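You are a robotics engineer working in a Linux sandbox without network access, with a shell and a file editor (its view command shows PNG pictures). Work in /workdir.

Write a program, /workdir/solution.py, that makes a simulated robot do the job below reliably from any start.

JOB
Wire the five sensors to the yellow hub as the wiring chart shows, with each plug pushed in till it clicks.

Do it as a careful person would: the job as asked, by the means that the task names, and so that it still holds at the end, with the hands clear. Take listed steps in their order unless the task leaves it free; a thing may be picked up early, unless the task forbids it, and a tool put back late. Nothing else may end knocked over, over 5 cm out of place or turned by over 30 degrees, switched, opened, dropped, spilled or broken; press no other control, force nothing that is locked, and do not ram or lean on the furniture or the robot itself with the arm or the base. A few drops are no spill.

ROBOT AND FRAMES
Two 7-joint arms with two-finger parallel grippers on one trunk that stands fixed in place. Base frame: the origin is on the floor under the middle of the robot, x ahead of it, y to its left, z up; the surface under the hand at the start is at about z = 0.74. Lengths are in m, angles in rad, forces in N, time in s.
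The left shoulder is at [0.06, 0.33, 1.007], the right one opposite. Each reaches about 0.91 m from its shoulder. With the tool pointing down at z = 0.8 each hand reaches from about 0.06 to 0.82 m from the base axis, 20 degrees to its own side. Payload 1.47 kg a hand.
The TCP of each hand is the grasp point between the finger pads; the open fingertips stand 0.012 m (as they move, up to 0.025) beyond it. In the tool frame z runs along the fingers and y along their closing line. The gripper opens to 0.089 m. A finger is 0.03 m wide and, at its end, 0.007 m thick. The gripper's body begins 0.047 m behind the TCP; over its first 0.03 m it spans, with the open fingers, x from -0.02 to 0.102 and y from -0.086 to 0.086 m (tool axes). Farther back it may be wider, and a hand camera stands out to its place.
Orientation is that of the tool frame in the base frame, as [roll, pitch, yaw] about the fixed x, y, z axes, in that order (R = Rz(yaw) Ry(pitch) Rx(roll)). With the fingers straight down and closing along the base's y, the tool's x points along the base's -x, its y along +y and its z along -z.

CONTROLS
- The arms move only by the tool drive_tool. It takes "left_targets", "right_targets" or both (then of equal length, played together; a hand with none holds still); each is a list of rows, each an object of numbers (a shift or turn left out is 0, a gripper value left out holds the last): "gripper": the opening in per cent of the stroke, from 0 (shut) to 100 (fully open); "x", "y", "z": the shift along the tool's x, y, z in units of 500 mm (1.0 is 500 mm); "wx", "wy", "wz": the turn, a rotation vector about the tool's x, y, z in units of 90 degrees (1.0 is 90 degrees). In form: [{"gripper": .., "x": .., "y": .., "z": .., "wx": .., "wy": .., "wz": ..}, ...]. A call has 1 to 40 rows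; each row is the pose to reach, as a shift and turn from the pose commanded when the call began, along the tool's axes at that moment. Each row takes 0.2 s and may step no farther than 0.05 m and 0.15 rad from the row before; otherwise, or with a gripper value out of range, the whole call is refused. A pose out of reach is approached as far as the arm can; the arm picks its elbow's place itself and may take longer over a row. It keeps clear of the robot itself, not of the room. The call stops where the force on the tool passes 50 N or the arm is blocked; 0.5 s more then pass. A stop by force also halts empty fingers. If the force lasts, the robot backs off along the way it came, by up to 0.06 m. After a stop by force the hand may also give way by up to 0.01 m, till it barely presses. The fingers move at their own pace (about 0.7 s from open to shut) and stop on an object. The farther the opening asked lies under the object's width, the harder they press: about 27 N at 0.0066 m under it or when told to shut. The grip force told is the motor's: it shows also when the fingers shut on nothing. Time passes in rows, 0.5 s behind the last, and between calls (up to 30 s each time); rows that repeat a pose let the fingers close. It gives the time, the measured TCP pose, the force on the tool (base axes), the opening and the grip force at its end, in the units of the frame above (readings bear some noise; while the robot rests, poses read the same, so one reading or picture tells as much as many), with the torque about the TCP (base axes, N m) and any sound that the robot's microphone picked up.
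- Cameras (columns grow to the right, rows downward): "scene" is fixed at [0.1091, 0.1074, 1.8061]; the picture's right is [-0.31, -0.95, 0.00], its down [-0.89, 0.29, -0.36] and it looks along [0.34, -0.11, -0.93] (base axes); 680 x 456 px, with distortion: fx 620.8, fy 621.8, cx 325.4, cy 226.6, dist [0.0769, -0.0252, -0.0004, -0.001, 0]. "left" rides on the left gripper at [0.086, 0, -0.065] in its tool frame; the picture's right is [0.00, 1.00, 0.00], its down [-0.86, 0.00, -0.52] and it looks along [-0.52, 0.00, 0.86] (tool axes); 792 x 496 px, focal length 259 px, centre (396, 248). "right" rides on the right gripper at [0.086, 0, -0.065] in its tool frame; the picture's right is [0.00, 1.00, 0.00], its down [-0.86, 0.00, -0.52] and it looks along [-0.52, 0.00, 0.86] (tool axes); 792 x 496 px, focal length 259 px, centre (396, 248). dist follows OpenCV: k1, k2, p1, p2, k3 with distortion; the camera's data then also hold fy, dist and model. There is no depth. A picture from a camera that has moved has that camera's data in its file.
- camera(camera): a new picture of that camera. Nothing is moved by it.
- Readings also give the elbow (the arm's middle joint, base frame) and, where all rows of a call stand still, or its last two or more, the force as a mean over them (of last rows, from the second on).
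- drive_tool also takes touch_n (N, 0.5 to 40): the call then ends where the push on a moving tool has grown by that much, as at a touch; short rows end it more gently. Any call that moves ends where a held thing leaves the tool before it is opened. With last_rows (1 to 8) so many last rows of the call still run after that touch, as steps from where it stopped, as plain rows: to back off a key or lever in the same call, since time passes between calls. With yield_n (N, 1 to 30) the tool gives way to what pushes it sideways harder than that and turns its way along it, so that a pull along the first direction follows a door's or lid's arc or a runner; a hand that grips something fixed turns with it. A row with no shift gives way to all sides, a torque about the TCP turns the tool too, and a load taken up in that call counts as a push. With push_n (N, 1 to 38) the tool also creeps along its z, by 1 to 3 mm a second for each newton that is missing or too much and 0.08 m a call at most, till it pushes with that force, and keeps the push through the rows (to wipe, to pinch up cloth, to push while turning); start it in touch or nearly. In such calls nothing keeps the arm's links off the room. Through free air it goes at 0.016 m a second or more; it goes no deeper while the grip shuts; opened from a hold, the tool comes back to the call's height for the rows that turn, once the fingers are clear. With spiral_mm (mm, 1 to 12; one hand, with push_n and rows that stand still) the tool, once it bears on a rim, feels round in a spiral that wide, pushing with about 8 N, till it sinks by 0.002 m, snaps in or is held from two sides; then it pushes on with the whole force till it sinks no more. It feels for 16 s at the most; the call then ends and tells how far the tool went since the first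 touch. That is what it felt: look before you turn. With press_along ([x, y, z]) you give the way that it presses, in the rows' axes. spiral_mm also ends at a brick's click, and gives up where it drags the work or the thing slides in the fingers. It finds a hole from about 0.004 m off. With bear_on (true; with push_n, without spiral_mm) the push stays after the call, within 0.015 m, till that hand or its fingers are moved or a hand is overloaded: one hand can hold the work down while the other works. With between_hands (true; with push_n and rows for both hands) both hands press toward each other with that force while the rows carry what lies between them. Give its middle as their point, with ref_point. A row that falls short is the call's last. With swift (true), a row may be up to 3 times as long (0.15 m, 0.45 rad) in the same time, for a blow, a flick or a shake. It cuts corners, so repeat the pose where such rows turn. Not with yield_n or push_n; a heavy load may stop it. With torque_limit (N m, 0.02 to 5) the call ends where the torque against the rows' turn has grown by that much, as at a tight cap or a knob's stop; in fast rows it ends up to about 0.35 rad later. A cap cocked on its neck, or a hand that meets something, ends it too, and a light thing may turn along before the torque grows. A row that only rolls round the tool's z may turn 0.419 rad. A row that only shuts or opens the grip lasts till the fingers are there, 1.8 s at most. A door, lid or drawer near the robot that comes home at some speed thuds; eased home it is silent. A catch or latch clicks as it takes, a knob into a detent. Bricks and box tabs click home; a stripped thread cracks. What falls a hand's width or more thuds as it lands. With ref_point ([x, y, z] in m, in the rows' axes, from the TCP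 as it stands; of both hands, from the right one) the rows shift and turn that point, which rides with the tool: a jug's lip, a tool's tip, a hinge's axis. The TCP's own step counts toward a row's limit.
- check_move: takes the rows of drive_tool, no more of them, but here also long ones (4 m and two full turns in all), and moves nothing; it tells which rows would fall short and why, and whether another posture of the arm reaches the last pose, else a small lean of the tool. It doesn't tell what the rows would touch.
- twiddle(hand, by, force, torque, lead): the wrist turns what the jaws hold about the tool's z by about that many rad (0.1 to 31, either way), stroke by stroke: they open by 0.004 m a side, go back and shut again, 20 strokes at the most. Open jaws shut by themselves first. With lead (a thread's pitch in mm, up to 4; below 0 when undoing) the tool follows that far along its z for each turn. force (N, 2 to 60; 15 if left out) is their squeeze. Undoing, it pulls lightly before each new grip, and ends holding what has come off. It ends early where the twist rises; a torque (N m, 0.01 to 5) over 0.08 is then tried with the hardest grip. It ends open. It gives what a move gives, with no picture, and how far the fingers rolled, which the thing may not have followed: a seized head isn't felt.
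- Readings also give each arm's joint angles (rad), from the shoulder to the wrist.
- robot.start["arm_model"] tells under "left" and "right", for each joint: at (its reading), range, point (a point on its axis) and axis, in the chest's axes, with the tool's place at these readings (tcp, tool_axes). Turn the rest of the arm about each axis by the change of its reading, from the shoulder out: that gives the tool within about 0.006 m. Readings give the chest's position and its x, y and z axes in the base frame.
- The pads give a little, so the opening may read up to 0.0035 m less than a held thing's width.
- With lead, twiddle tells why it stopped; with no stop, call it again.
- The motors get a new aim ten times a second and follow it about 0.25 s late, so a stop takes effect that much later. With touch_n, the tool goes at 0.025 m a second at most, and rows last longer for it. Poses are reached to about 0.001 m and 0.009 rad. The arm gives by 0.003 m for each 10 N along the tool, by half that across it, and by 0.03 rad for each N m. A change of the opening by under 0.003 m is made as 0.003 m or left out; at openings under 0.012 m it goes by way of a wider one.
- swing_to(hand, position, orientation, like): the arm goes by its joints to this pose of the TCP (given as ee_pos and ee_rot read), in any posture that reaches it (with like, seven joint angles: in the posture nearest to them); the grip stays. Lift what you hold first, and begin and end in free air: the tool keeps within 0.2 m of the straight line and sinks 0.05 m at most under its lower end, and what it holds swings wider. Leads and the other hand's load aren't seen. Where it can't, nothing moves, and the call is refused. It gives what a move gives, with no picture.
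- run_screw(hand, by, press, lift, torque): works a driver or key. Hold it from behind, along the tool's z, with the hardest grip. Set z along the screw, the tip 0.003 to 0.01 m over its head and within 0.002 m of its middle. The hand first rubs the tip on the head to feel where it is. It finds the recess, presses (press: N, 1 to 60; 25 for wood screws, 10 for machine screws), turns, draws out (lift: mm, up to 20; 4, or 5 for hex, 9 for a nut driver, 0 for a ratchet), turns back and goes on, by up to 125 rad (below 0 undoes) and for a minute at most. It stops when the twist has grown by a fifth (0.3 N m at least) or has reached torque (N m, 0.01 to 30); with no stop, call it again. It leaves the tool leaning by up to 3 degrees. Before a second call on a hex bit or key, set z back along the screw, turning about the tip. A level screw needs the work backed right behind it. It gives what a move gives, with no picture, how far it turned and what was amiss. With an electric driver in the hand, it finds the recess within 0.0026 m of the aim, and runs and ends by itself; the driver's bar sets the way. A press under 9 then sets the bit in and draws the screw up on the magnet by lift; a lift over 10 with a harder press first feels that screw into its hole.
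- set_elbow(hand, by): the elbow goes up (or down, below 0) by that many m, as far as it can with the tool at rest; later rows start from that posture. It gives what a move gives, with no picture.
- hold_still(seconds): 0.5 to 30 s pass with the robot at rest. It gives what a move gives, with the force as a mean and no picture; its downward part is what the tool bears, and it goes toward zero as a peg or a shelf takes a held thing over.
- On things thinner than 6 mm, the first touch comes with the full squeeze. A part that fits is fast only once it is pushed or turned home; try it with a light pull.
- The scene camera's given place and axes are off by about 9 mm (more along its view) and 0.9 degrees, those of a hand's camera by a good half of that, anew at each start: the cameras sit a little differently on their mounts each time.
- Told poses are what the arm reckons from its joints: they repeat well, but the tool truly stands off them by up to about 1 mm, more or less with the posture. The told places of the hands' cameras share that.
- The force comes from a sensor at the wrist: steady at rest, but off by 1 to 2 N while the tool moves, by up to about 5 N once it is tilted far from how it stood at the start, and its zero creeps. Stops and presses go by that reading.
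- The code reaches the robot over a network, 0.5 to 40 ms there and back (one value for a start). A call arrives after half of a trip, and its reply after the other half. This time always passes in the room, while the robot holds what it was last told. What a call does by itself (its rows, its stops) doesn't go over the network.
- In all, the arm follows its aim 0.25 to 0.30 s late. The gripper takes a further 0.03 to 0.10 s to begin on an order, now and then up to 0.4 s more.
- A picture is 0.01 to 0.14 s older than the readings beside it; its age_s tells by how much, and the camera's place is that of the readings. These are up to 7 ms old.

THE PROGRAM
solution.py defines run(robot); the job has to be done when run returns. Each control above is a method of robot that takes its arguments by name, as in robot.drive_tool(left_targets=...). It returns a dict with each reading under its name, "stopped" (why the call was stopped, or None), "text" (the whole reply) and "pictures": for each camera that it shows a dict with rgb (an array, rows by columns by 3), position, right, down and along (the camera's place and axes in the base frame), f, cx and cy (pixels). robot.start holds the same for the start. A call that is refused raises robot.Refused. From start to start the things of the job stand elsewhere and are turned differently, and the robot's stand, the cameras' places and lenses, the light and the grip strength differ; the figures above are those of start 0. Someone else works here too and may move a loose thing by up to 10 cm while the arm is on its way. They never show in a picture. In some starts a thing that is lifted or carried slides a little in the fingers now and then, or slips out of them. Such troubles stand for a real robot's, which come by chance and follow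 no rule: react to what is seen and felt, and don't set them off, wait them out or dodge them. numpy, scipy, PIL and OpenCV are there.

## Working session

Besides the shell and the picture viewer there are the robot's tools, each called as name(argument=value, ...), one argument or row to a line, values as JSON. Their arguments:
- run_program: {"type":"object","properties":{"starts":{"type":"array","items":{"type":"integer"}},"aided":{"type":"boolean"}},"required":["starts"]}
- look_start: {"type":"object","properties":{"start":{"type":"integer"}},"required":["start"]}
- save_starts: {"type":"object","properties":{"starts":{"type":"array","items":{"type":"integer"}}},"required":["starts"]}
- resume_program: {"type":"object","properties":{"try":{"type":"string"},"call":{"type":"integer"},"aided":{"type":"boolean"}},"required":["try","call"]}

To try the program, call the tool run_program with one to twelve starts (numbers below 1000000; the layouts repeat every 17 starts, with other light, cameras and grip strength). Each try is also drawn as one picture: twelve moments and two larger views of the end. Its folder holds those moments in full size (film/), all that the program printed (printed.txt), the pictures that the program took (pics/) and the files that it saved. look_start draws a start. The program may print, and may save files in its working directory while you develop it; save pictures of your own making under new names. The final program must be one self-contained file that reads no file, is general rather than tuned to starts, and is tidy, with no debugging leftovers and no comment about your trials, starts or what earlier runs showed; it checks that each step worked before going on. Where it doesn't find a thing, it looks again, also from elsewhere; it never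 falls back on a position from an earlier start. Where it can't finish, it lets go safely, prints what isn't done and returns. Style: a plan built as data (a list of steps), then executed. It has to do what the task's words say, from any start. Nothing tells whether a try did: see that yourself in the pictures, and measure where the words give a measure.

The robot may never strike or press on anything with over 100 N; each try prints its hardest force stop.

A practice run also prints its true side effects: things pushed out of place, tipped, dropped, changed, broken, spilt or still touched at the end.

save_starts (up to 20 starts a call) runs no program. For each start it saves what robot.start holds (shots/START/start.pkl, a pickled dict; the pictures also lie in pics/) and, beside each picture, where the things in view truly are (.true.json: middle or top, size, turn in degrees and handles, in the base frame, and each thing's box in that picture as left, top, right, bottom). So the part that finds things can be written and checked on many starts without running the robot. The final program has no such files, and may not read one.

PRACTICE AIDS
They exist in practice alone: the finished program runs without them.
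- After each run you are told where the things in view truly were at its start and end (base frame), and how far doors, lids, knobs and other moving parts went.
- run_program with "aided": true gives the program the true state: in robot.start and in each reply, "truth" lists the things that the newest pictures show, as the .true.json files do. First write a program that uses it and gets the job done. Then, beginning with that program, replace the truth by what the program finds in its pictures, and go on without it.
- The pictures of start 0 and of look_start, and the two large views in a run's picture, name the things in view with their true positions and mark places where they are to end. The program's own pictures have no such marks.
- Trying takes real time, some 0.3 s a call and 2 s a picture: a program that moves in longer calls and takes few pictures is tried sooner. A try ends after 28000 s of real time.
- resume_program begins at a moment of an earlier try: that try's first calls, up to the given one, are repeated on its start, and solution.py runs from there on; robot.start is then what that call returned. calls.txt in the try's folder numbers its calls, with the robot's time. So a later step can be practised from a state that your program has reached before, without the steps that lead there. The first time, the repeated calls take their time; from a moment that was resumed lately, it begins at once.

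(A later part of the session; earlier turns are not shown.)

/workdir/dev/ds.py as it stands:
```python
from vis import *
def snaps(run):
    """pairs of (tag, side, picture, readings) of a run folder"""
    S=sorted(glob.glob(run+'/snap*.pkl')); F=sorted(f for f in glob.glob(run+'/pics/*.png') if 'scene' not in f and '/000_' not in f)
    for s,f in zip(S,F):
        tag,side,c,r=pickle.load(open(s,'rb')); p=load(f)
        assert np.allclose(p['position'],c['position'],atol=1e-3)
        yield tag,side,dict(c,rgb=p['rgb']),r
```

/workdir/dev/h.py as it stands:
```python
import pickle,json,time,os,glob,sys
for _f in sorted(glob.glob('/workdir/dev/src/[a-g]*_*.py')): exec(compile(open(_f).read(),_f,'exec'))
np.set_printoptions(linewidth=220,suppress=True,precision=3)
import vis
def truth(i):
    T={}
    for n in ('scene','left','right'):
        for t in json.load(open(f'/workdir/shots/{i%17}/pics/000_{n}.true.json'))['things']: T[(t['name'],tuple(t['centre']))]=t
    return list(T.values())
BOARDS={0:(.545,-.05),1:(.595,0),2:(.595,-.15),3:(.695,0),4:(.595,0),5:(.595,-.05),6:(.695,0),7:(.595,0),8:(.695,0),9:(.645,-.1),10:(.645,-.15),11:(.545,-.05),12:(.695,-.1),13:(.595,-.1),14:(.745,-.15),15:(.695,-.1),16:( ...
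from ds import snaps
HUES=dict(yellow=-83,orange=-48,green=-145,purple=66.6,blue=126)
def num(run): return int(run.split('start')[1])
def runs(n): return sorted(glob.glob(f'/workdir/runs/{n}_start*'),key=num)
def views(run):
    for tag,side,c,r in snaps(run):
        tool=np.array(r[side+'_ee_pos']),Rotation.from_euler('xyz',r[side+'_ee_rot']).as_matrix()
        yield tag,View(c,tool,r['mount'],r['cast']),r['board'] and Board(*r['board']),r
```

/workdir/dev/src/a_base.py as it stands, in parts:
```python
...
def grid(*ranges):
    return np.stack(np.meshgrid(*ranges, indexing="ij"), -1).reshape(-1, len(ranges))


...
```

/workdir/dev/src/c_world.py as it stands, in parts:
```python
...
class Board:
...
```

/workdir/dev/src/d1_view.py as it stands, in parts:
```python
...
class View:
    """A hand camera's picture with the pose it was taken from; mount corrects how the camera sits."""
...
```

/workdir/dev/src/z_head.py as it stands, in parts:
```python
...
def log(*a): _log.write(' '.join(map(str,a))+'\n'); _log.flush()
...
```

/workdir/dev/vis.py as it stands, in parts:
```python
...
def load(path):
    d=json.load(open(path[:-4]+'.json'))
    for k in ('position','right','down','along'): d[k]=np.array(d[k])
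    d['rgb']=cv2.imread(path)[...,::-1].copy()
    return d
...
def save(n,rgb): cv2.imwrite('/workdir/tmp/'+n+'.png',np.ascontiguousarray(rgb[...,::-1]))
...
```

```bash
cd /workdir; grep -h "nose" runs/020_*/log.txt | awk '{print $3}' | sed 's/s=//' | sort -n | tr '\n' ' '; echo; for s in 52 54 55 57 58 60 61 63 66; do grep -B5 "not sit right" runs/020_start$s/log.txt | grep "nose\|route\|hover<" | cut -c1-120 | sed "s/^/$s/"; done
```

```text
15.9 17.3 18.6 19.1 19.4 19.5 20.1 20.2 20.6 20.9 21.4 21.5 21.6 21.8 22.0 23.0 23.2 23.5 23.6 23.9 24.2 24.4 24.5 24.6 24.7 24.7 24.8 24.9 25.0 25.1 25.2 25.2 25.2 25.3 25.4 25.5 25.5 25.6 25.7 25.7 25.8 25.9 26.0 26.1 26.1 26.1 26.3 26.3 26.3 26.4 26.4 26.4 26.4 26.5 26.5 26.5 26.5 26.5 26.6 26.6 26.6 26.6 26.6 26.7 26.7 26.7 26.7 26.7 26.7 26.7 26.8 26.8 26.8 26.8 26.9 26.9 26.9 26.9 26.9 27.0 27.0 27.1 27.1 27.1 27.1 27.1 27.1 27.1 27.1 27.1 27.2 27.2 27.2 27.2 27.2 27.2 27.3 27.3 27.3 27.3 27.3 27.3 27.3 27.4 27.4 27.4 27.4 27.4 27.4 27.4 27.5 27.5 27.5 27.5 27.5 27.5 27.5 27.6 27.6 27.7 27.7 27.7 27.7 27.8 27.8 27.8 27.9 27.9 27.9 27.9 28.0 28.0 28.0 28.0 28.0 28.0 28.1 28.1 28.2 28.3 28.3 28.3 28.5 28.7 28.7 28.7 28.8 29.0 29.2 32.4 32.6 34.1 34.2 34.7 35.5 36.3 36.7 38.3 
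52  nose -2.4 s=15.9 90
52  pic 52 t=559 wall=1152 hover<g left [ 0.585 -0.021  0.859] [-110.  -30.] q [ 0.8  0.8 -0.1  1.2 -0.4  1.4 -1. ]
54  nose -0.5 s=27.4 90
54  pic 69 t=710 wall=1490 hover<g right [ 0.589 -0.119  0.875] [ 70. -30.] q [ 0.6  0.8 -0.1  1.2 -0.2  1.6 -0.7]
54  nose -0.1 s=27.4 90
54  pic 74 t=750 wall=1590 hover<g right [ 0.59  -0.12   0.876] [ 70. -30.] q [ 0.6  0.8 -0.1  1.2 -0.3  1.6 -0.7]
55  nose -0.6 s=27.5 90
55  pic 52 t=503 wall=1142 hover<g left [0.489 0.05  0.875] [-70. -30.] q [ 0.9  0.6 -0.3  1.5 -0.1  1.5 -0.6]
55  nose -0.4 s=27.2 90
55  pic 57 t=546 wall=1229 hover<g left [0.49  0.051 0.875] [-70. -30.] q [ 0.8  0.6 -0.1  1.5 -0.2  1.5 -0.5]
55  nose -0.4 s=27.2 90
55  pic 62 t=590 wall=1311 hover<g left [0.49  0.05  0.874] [-70. -30.] q [ 0.7  0.6 -0.1  1.5 -0.2  1.5 -0.5]
57  nose -1.8 s=18.6 90
57  pic 111 t=1339 wall=3094 hover<g right [0.575 0.016 0.866] [120. -30.] q [ 0.7  0.7  0.1  1.4 -0.6  1.3 -1.1]
58  nose -0.1 s=27.3 90
58  pic 42 t=418 wall=919 hover<g left [0.493 0.12  0.875] [-60. -30.] q [ 0.6  0.5 -0.   1.6 -0.2  1.5 -0.4]
60  nose -0.3 s=26.6 90
60  pic 34 t=313 wall=708 hover<g left [0.541 0.02  0.874] [-60. -30.] q [ 0.7  0.9 -0.1  0.9 -0.1  1.8 -0.4]
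60  nose -0.4 s=26.4 90
60  pic 39 t=358 wall=801 hover<g left [0.542 0.02  0.873] [-60. -30.] q [ 0.7  0.9 -0.1  0.9 -0.2  1.8 -0.4]
61  nose -1.2 s=19.1 90
61  pic 25 t=185 wall=423 hover<g right [ 0.655 -0.231  0.861] [ 60. -30.] q [ 0.5  1.  -0.3  0.9 -0.1  1.6 -0.8]
61  nose -0.4 s=28.1 90
61  pic 40 t=352 wall=815 hover<g left [ 0.528 -0.031  0.878] [-111.  -30.] q [ 0.8  0.7 -0.   1.4 -0.5  1.4 -0.9]
61  nose -1.7 s=19.5 89
61  pic 138 t=878 wall=1861 hover<g right [ 0.627 -0.197  0.863] [170. -30.] q [ 0.7  0.3 -0.5  2.2 -0.3  0.2 -2.4]
63  nose -2.8 s=21.4 90
63  nose 0.0 s=20.6 90
63  pic 77 t=770 wall=1751 hover<g right [ 0.669 -0.145  0.863] [170. -30.] q [ 0.   0.5  0.3  1.9 -0.9  0.5 -2. ]
66  nose 0.3 s=17.3 93
66  pic 19 t=120 wall=259 hover<g left [ 0.593 -0.151  0.868] [ 60. -30.] q [0.5 1.  0.2 0.9 0.4 1.2 1.5]
```

```bash
cd /workdir/dev; cat >> h.py <<'E'
def pic(run,n):
    """snapshot number n (1-based) of a run folder such as '020_start54'"""
    run='/workdir/runs/'+run; F=sorted((f for f in glob.glob(run+'/pics/*.png') if 'scene' not in f and '/000_' not in f),key=lambda f:int(os.path.basename(f).split('_')[0]))
    tag,side,c,r=pickle.load(open(f'{run}/snap{n:03d}.pkl','rb')); p=vis.load(F[n-1]); assert np.allclose(p['position'],c['position'],atol=1e-3)
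    tool=np.array(r[side+'_ee_pos']),Rotation.from_euler('xyz',r[side+'_ee_rot']).as_matrix()
    v=View(dict(c,rgb=p['rgb']),tool,r['mount'],r['cast']); v.r=r; v.tag=tag; v.board=r['board'] and Board(*r['board']); v.file=F[n-1]
    return v
def u8(a,f=1): return cv2.resize(np.clip(a,0,255).astype(np.uint8),None,fx=f,fy=f,interpolation=cv2.INTER_CUBIC if f>1 else cv2.INTER_AREA)
def lab(im,t): cv2.putText(im,str(t),(5,18),0,0.55,(255,0,0),2); return im
E
cat > t_x.py <<'E'
from h import *
ims=[]
for s,n in ((54,69),(55,52),(58,42),(60,34),(61,40),(63,77)):
    v=pic(f'020_start{s}',n); ims.append(lab(u8(v.rgb[120:400,300:490],1.5),s))
vis.save('a',vis.grid(ims,6))
E
python3 t_x.py
```

```text
(no output)
```

View /workdir/tmp/a.png

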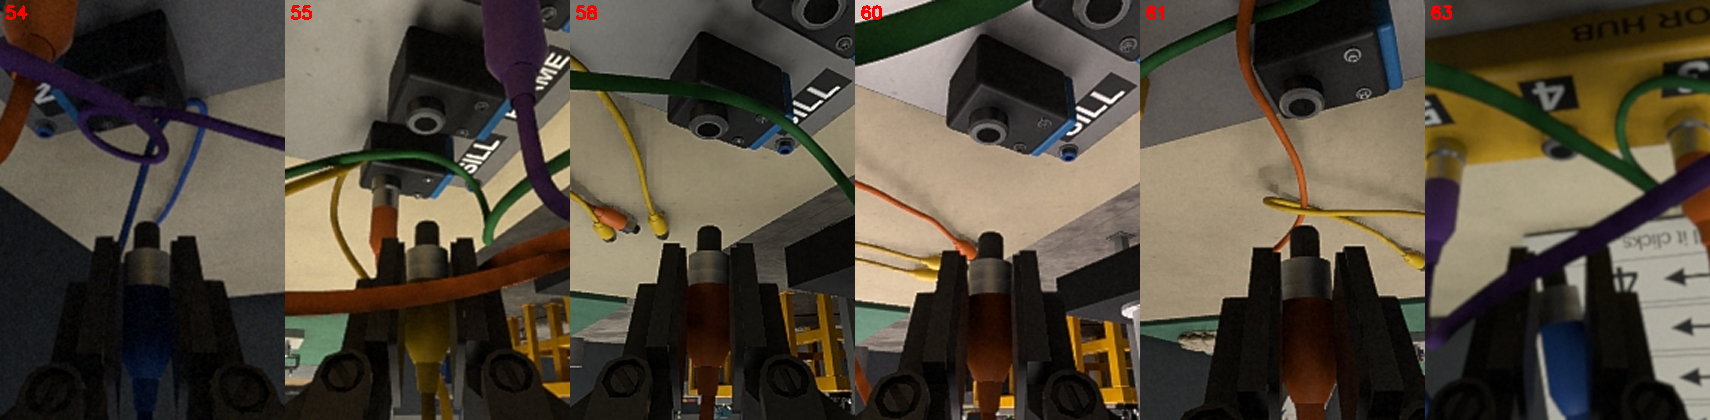

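```bash
cd /workdir; f(){ grep -v "^     t=" runs/020_start$1/log.txt | grep -B$3 -A$4 "$2" | sed 's/ 0.747\]/]/g; s/, 0.74[78]\]/]/g; s/ r0 / /g; s/wall=[0-9]* //; s/look<look_twice/L1/; s/look_twice<rescan/L2/' | cut -c1-${5:-175} | sed "s/^/$1/"; }; f 52 "at 50 N (the rea" 7 1; echo; f 57 "!! .*pop" 5 3; echo;  f 63 "!! .*pop" 5 3
```

```text
52>> port 5: the plug did not click
52  pic 30 t=345 L1 right [ 0.518 -0.226  0.987] [-140.    0.] q [ 0.5 -0.  -0.3  2.  -0.   1.2  2.7]
52  pic 31 t=347 L2 right [ 0.596 -0.319  0.987] [-140.    0.] q [ 0.4  0.2 -0.4  1.7  0.1  1.2  2.4]
52  found purple [[ 0.429 -0.237 ] h211 m0.90]<pu [0.428, -0.235] h211 t90> 78
52  route to 9: cost 3.0 right s0 [[ 0.429 -0.237 ] h211 m0.90] stage [[ 0.458 -0.273 ] h220 m1.00]
52  pic 32 t=354 pick_up<g right [ 0.422 -0.241  0.841] [-149.    0.] q [ 0.4 -0.1 -0.2  2.6 -0.   0.7  2.9]
52  closed w=0.0147 gf=2.2  z 0.7475 ('pu', 90) [-1.1  0.3 -0.5]
52     !! drive_tool None stopped in row 6 (right hand): the force on the tool passed its limit at 50 N (the readings are from after the stop); the commanded pose is now the mea
52     SHORT [ 0.462 -0.271  0.782] [ 0.472 -0.261  0.769] [-139.544   18.392] [-140.   60.] [ 0.41  0.31 -0.2   2.21 -0.11  0.91  2.73] clock: 363.2
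52--
52right_ee_pos: [0.4623, -0.2705, 0.7817]
52right_ee_rot: [3.14, -0.321, -2.435]
52right_force: [0.0, -0.8, 1.2]
52right_wrist_torque: [0.04, 0.09, -0.02]
52right_width: 0.0147
52right_gripper_force: 1.2
52right
52>> port 5: the right hand fell short (stopped in row 6 (right hand): the force on the tool passed its limit at 50 N (the readings are from after the stop); the commanded pose 
52  pic 33 t=370 L1 right [ 0.442 -0.351  0.987] [-160.    0.] q [ 0.2 -0.3 -0.2  2.3 -0.1  1.2  2.8]

57  nose -1.0 s=25.7 90
57  closed w=0.0149 gf=21.0  z 0.7493 ('pu', 90) [-2.7  0.3 -1.3]
57  pic 41 t=371 hover<g right [0.574 0.015 0.873] [120. -30.] q [ 0.7  0.7  0.   1.4 -0.6  1.3 -1.1]
57  hover socket 2 heading 120 slide -3.0 hole [0.237 0.21  0.   ]
57  insert calls 15 tilt 0 aim [ 0.3 -0.9] t=385
57     !! drive_tool pop None
57>> done: sensor 3 from the left
57  pic 42 t=396 L1 left [0.596 0.36  0.987] [160.   0.] q [ 0.3  0.2 -0.3  1.7  0.1  1.2  2.7]
57  pic 43 t=397 L2 left [0.637 0.473 0.988] [160.   0.] q [ 0.1  0.5 -0.4  1.4  0.2  1.3  2.4]
57--
57  closed w=0.0149 gf=20.7  z 0.7491 ('pu', 90) [-1.  -0.2 -0.1]
57  pic 119 t=1418 hover<g left [0.592 0.016 0.874] [ 60. -30.] q [ 0.4  0.7 -0.1  1.4  0.6  1.2  1.1]
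57  hover socket 2 heading 60 slide 1.2 hole [ 1.216 -0.106  0.   ]
57  insert calls 21 tilt 1 aim [-1.4 -0.5] t=1443
57>> done: sensor 3 from the left
57     !! swing_to pop, thud None
57  pic 120 t=1452 L1 left [0.471 0.159 0.988] [-160.   -0.] q [ 0.6 -0.1 -0.2  2.1 -0.   1.1 -2.4]
57  pic 121 t=1454 L2 left [0.511 0.048 0.988] [-160.   -0.] q [ 0.7  0.2 -0.1  1.7  0.   1.2 -2.3]
57  found yellow [[0.48  0.119] h320 m0.73]<ye [0.48, 0.12,] h321 t90> 267

63  nose -1.0 s=26.7 90
63  closed w=0.0148 gf=24.2  z 0.7483 ('pu', 90) [-1.4 -1.  -1.3]
63  pic 35 t=298 hover<g right [ 0.576 -0.082  0.874] [120. -30.] q [ 2.9 -0.9 -2.   1.7 -1.3  1.6 -0.8]
63  hover socket 2 heading 120 slide -2.6 hole [1.129 0.156 0.   ]
63  insert calls 13 tilt 1 aim [-0.9  0.5] t=311
63     !! drive_tool pop None
63>> done: sensor 3 from the left
63  pic 36 t=324 L1 left [0.591 0.243 0.988] [-160.    0.] q [ 0.4  0.2 -0.3  1.7  0.1  1.2 -2.7]
63  pic 37 t=325 L2 left [0.631 0.13  0.987] [-160.    0.] q [ 0.5  0.5 -0.3  1.4  0.1  1.3 -2.5]
```

```bash
cd /workdir; grep -B6 "!! .*pop" runs/020_start63/log.txt | cut -c1-170; grep -n "" runs/020_start63/calls.txt | awk '/ 31[0-9]\.| 32[0-4]\./' | cut -c1-200 | head -20; head -3 runs/020_start63/calls.txt | cut -c1-200; cd dev; cat > t_x.py <<'E'
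from h import *
ims=[]
for s,n in ((57,41),(63,35),(57,119),(57,120)):
    v=pic(f'020_start{s}',n); ims.append(lab(u8(v.rgb,1),f'{s} {n}'))
vis.save('a',vis.grid(ims,2))
E
python3 t_x.py
```

```text
     t=307.8 {} tip [ -1.1   0.8 -12.9] true [-1.  1. -7.] tilt 2 lean -30.2 F [-1.2  0.2 12.6] gf 24.8  
     t=308.6 {} tip [ -0.7   0.8 -13.3] true [-1.  1. -7.] tilt 1 lean -30.2 F [-1.3  0.5 14.5] gf 24.0  
     t=309.3 {} tip [ -0.7   0.7 -17.6] true [ -1.   1. -11.] tilt 1 lean -30.3 F [-0.1 -4.9  9.6] gf 24.1 snap 
     t=310.0 {} tip [ -0.7   0.9 -17.6] true [ -1.   1. -11.] tilt 1 lean -30.0 F [ 0.3 -7.5  5.6] gf 24.0  
     t=310.7 {} tip [ -0.6   0.9 -17.6] true [ -1.   1. -11.] tilt 1 lean -29.9 F [ 1.  -8.4  2.5] gf 24.2  
  insert calls 13 tilt 1 aim [-0.9  0.5] t=311
     !! drive_tool pop None
207:207 310.0 s drive_tool
208:208 310.7 s drive_tool
209:209 312.1 s drive_tool
210:210 314.2 s drive_tool
211:211 316.1 s drive_tool
212:212 319.9 s swing_to
213:213 323.6 s swing_to
214:214 323.6 s camera
215:215 324.9 s drive_tool
216:216 324.9 s camera
1 3.9 s swing_to
2 5.6 s swing_to
3 5.6 s camera
```

View /workdir/tmp/a.png

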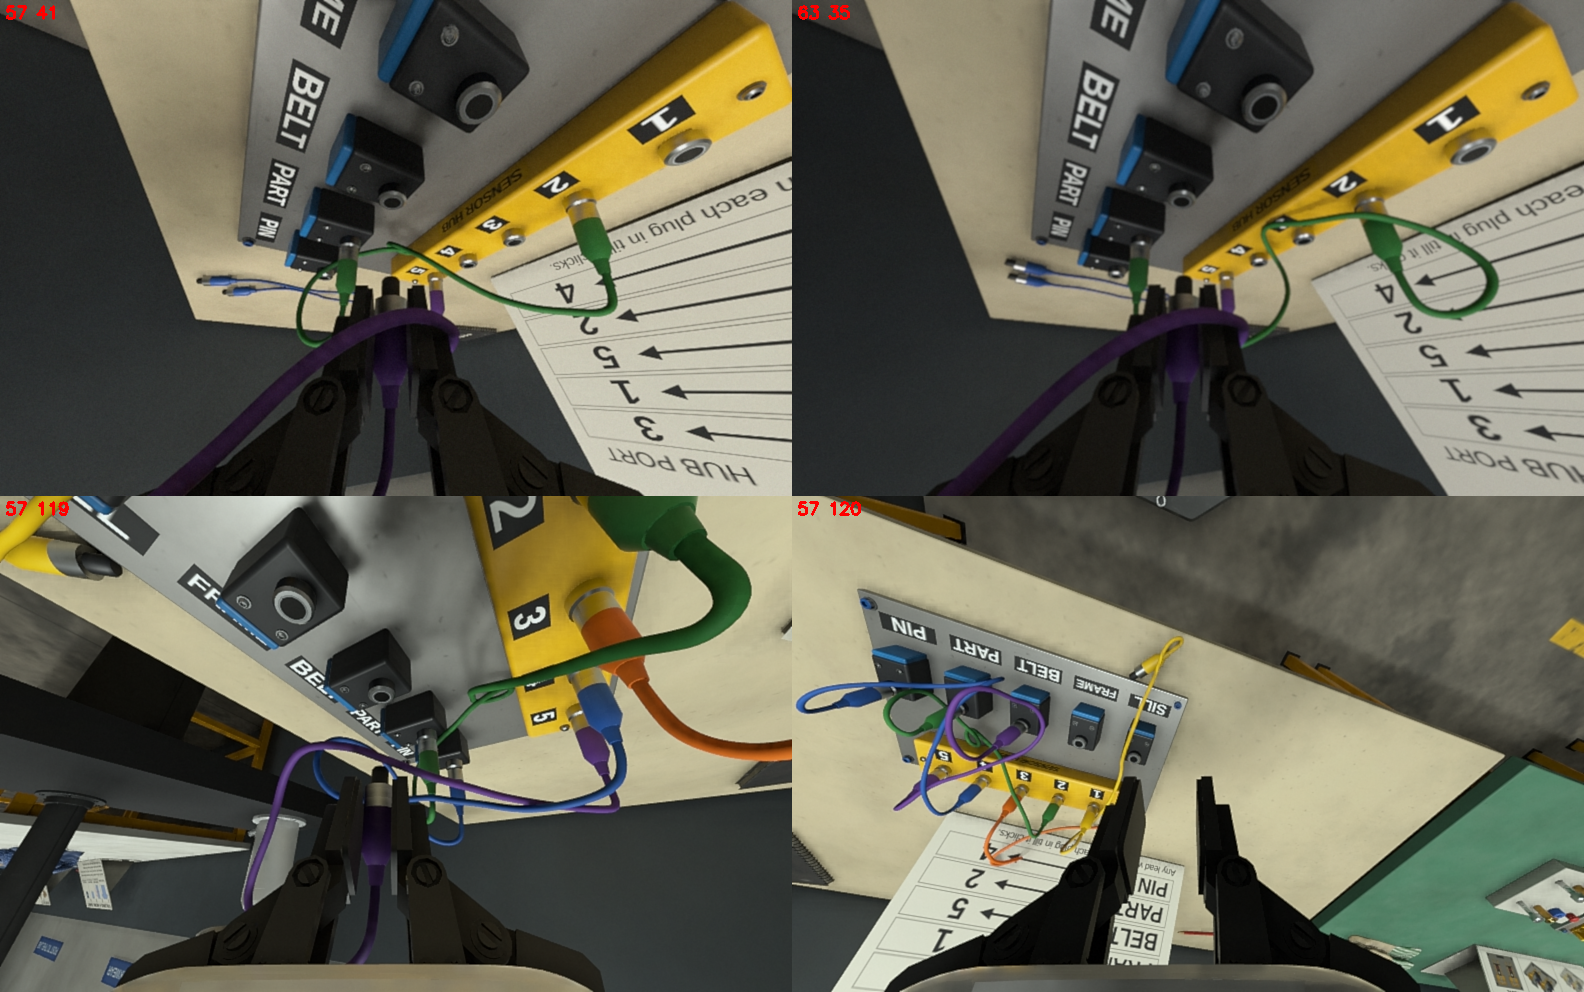

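```bash
cd /workdir; cat > dev/f.sh <<'E'
#!/bin/bash
# f.sh run start pattern before after [width]
grep -v "^     t=\|^left_\|^right\|^chest\| look_twice<" /workdir/runs/$1_start$2/log.txt | grep -B$4 -A$5 -m${7:-3} "$3" | sed 's/ 0.747\]/]/g; s/, 0.74[78]\]/]/g; s/ r0 / /g; s/wall=[0-9]* //; s/look<look_twice/L/; s/ q \[.* \([-0-9.]\+\) *\]$/ j\1/; s/  */ /g; s/ from the left//' | cut -c1-${6:-150}
E
chmod +x dev/f.sh; dev/f.sh 020 54 "thud" 22 3; echo; dev/f.sh 020 60 "thud" 14 3; cd dev; cat > t_x.py <<'E'
from h import *
ims=[]
for s,n in ((52,32),(52,33)):
    v=pic(f'020_start{s}',n); ims.append(lab(u8(v.rgb,1),f'{s} {n}'))
vis.save('a',vis.grid(ims,2))
E
python3 t_x.py
```

```text
 hover socket 1 heading 250 slide 0.5 hole [-0.692 1.025 0. ]
 insert calls 29 tilt 1 aim [ 0.9 -0. ] t=666
>> done: sensor 2
 pic 65 t=677 L right [ 0.561 -0.375 0.988] [-160. -0.] j2.7
 found blue [[ 0.512 -0.353 ] h171 m0.90]<bl [0.513, -0.352,] h171 t90> [[ 0.504 -0.398 ] h171 m0.88]<bl [0.505, -0.397,] h171 t90> 172
 route to 4: cost 4.9 right s20 [[ 0.504 -0.398 ] h171 m0.88] stage [[ 0.558 -0.414 ] h240 m1.00]
 pic 67 t=685 pick_up<g right [ 0.515 -0.4 0.841] [171. 20.] j3.
 closed w=0.0148 gf=3.2 z 0.7475 ('bl', 90) [-0.7 -0.4 0.5]
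 pic 68 t=700 settle<g right [ 0.566 -0.398 0.766] [-120. 60.] j2.3
 nose -0.5 s=27.4 90
 closed w=0.0148 gf=23.9 z 0.7475 ('bl', 90) [-1.3 0.2 -0.5]
 pic 69 t=710 hover<g right [ 0.589 -0.119 0.875] [ 70. -30.] j-0.7
>> sensor 5: the plug does not sit right in the fingers
 pic 70 t=727 L right [ 0.578 -0.366 0.987] [-160. 0.] j2.7
 found blue [[ 0.444 -0.344 ] h132 m0.89]<bl [0.445, -0.343] h132 t90> 195
 route to 4: cost 1.9 right s60 [[ 0.444 -0.344 ] h132 m0.89] None
 pic 72 t=738 pick_up<g right [ 0.474 -0.377 0.825] [133. 60.] j-2.9
 pic 73 t=745 settle<g right [ 0.456 -0.357 0.766] [131. 60.] j-2.9
 nose -0.1 s=27.4 90
 closed w=0.0148 gf=27.7 z 0.7478 ('bl', 90) [-0.8 0.4 -0.8]
 pic 74 t=750 hover<g right [ 0.59 -0.12 0.876] [ 70. -30.] j-0.7
>> sensor 5: the plug does not sit right in the fingers
 !! drive_tool thud None
 !! swing_to thud None
 pic 75 t=761 L right [ 0.483 -0.376 0.987] [160. 0.] j-2.8
 pic 77 t=765 L right [ 0.629 -0.156 0.988] [160. -0.] j-2.6
 pic 79 t=769 L right [ 0.749 -0.192 0.987] [160. -10.] j-2.6

 pic 33 t=307 settle<g left [0.472 0.207 0.766] [-177. 60.] j-2.9
 nose -0.3 s=26.6 90
 closed w=0.0147 gf=23.8 z 0.7481 ('or', 90) [ 0.2 -0.3 -1.1]
 pic 34 t=313 hover<g left [0.541 0.02 0.874] [-60. -30.] j-0.4
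>> sensor 1: the plug does not sit right in the fingers
 pic 35 t=327 L left [0.504 0.236 0.987] [-160. 0.] j-2.6
 found orange [[0.445 0.209] h198 m0.91]<or [0.445, 0.209] h198 t90> [[0.446 0.258] h158 m0.91]<or [0.447, 0.258] h158 t90> 292
 route to 0: cost 2.2 left s60 [[0.446 0.258] h158 m0.91] None
 pic 37 t=340 pick_up<g left [0.487 0.241 0.824] [158. 60.] j2.8
 pic 38 t=347 settle<g left [0.463 0.251 0.766] [159. 60.] j2.8
 nose -0.4 s=26.4 90
 closed w=0.0147 gf=24.3 z 0.7481 ('or', 90) [-0.3 0.4 -1.1]
 pic 39 t=358 hover<g left [0.542 0.02 0.873] [-60. -30.] j-0.4
>> sensor 1: the plug does not sit right in the fingers
 !! drive_tool thud, thud, thud None
 pic 40 t=376 L left [0.492 0.221 0.987] [140. 0.] j2.7
 pic 42 t=381 L left [0.577 0.04 0.988] [140. 0.] j2.9
 pic 44 t=386 L left [0.704 0.116 0.987] [140. -10.] j2.6
```

View /workdir/tmp/a.png

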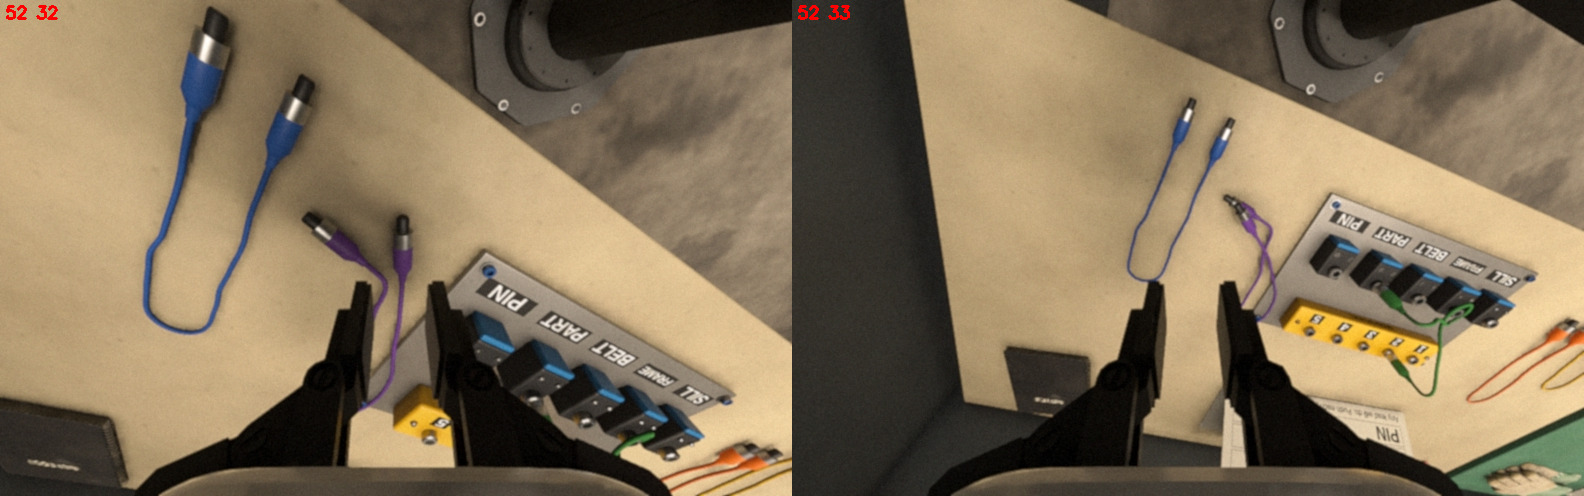

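```bash
cd /workdir; dev/f.sh 020 57 "done: sensor 3" 0 200 135 1 | grep -v " pic \|closed" | head -75
```

```text
>> done: sensor 3
 found orange [[0.551 0.333] h197 m0.90]<or [0.552, 0.333,] h197 t90> [[0.539 0.377] h197 m0.90]<or [0.538, 0.377,] h197 t90> 299
 route to 0: cost 4.1 left s0 [[0.551 0.333] h197 m0.90] stage [[0.559 0.316] h240 m1.00]
 nose 1.9 s=23.2 97
 nose -0.8 s=24.7 90
 hover socket 0 heading 300 slide 0.2 hole [ 0.57 -0.213 0. ]
 insert calls 14 tilt 5 aim [1.2 1.2] t=445
>> done: sensor 1
 found orange [[0.465 0.364] h152 m0.92]<or [0.465, 0.364] h153 t90> 140
 route to 7: cost 2.4 left s60 [[0.465 0.364] h152 m0.92] None
 nose -0.0 s=27.4 90
 hover socket 7 heading 160 slide -0.1 hole [-0.077 -0.666 0. ]
 insert calls 27 tilt 1 aim [-1.8 -0.5] t=508
>> done: port 3
 found yellow [[0.545 0.5 ] h181 m0.89]<ye [0.545, 0.5,] h181 t90> [[0.545 0.455] h181 m0.88]<ye [0.546, 0.454,] h181 t90> 334
 route to 5: cost 4.2 left s0 [[0.545 0.455] h181 m0.88] stage [[0.557 0.422] h140 m1.00]
 nose -0.5 s=26.5 90
 hover socket 5 heading 70 slide -0.2 hole [ 0.923 -0.196 0. ]
 insert calls 26 tilt 1 aim [-1.4 -1.1] t=574
>> done: port 1
 found yellow [[0.677 0.24 ] h113 m0.72]<ye [0.677, 0.239] h110 t88> 286
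 route to 1: cost 3.5 left s0 [[0.677 0.24 ] h113 m0.72] stage [[0.585 0.313] h120 m1.00]
 nose -0.4 s=24.7 90
 hover socket 1 heading 290 slide 0.0 hole [ 0.752 -0.274 0. ]
 insert calls 39 tilt 2 aim [-0.2 -0.2] t=666
>> sensor 2: the plug did not find the hole
 found yellow [[0.612 0.282] h61 m0.88]<ye [0.611, 0.281] h61 t90> 228
 route to 1: cost 3.5 left s0 [[0.612 0.282] h61 m0.88] stage [[0.615 0.374] h80 m1.00]
 nose -0.9 s=23.9 90
 hover socket 1 heading 250 slide -0.5 hole [0.572 1.06 0. ]
 insert calls 39 tilt 1 aim [-0.4 -1.1] t=772
>> sensor 2: the plug did not find the hole
 found yellow [[0.734 0.275 0.751] h197 r-21 m0.83]<ye [0.735, 0.275, 0.751] h359 t73> 115
 route to 1: cost 3.9 left s0 [[0.734 0.275 0.751] h197 r-21 m0.83] stage [[0.543 0.237] h220 m1.00]
 nose 2.0 s=19.4 102
>> sensor 2: the plug slid out of the fingers
 found yellow [[0.561 0.25 ] h253 m0.85]<ye [0.561, 0.251,] h73 t90> 199
 route to 1: cost 1.6 left s60 [[0.561 0.25 ] h253 m0.85] None
 nose -0.5 s=26.8 90
 hover socket 1 heading 250 slide -0.2 hole [1.204 1.077 0. ]
 insert calls 45 tilt 0 aim [3. 0.1] t=907
>> sensor 2: the plug did not click
 found yellow [[0.565 0.255] h259 m0.87]<ye [0.564, 0.255] h79 t90> 224
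 route to 1: cost 1.7 left s60 [[0.565 0.255] h259 m0.87] None
 !! drive_tool None stopped in row 1 (left hand): the held thing left the tool; the commanded pose is now the measured one
 nose -1.0 s=26.5 90
 hover socket 1 heading 250 slide 0.5 hole [0.316 0.009 0. ]
 insert calls 39 tilt 2 aim [ 0.8 -0. ] t=991
>> sensor 2: the plug did not find the hole
 found yellow [[0.481 0.133] h318 m0.60]<ye [0.48, 0.133,] h318 t90> 83
 route to 1: cost 2.1 right s60 [[0.481 0.133] h318 m0.60] None
 nose 1.7 s=32.4 98
 hover socket 1 heading 290 slide 0.4 hole [0.675 0.393 0. ]
 insert calls 39 tilt 9 aim [-0. -0.5] t=1092
>> sensor 2: the plug did not find the hole
 found blue [[ 0.475 -0.323 ] h211 m0.89]<bl [0.477, -0.322] h211 t90> [[ 0.505 -0.358 ] h217 m0.88]<bl [0.507, -0.357] h217 t90> 190
 route to 4: cost 1.5 right s60 [[ 0.475 -0.323 ] h211 m0.89] None
 nose -0.7 s=27.3 90
 hover socket 4 heading 70 slide 2.3 hole [-0.615 -0.649 0. ]
 insert calls 39 tilt 1 aim [-1.9 0.5] t=1174
>> sensor 5: the plug did not click
 found blue [[ 0.482 -0.364 ] h269 m0.85]<bl [0.482, -0.362] h270 t90> [[ 0.658 -0.286 ] h343 m0.77]<bl [0.658, -0.283] h344 t90> 215
 route to 4: cost 1.8 left s60 [[ 0.658 -0.286 ] h343 m0.77] None
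 nose -0.6 s=27.2 90
 hover socket 4 heading 70 slide 1.2 hole [ 1.495 -0.307 0. ]
 insert calls 17 tilt 1 aim [-1.1 -0.3] t=1233
>> done: sensor 5
 found blue [[ 0.474 -0.379 ] h295 m0.86]<bl [0.474, -0.378] h295 t90> 120
 route to 8: cost 4.4 right s60 [[ 0.474 -0.379 ] h295 m0.86] None
 nose -1.2 s=26.3 90
 hover socket 8 heading 170 slide 1.9 hole [0.064 0.214 0. ]
 insert calls 15 tilt 1 aim [-0. 0.2] t=1287
>> done: port 4
>> sensor 3 is empty again
>> done: inspect the sockets
```

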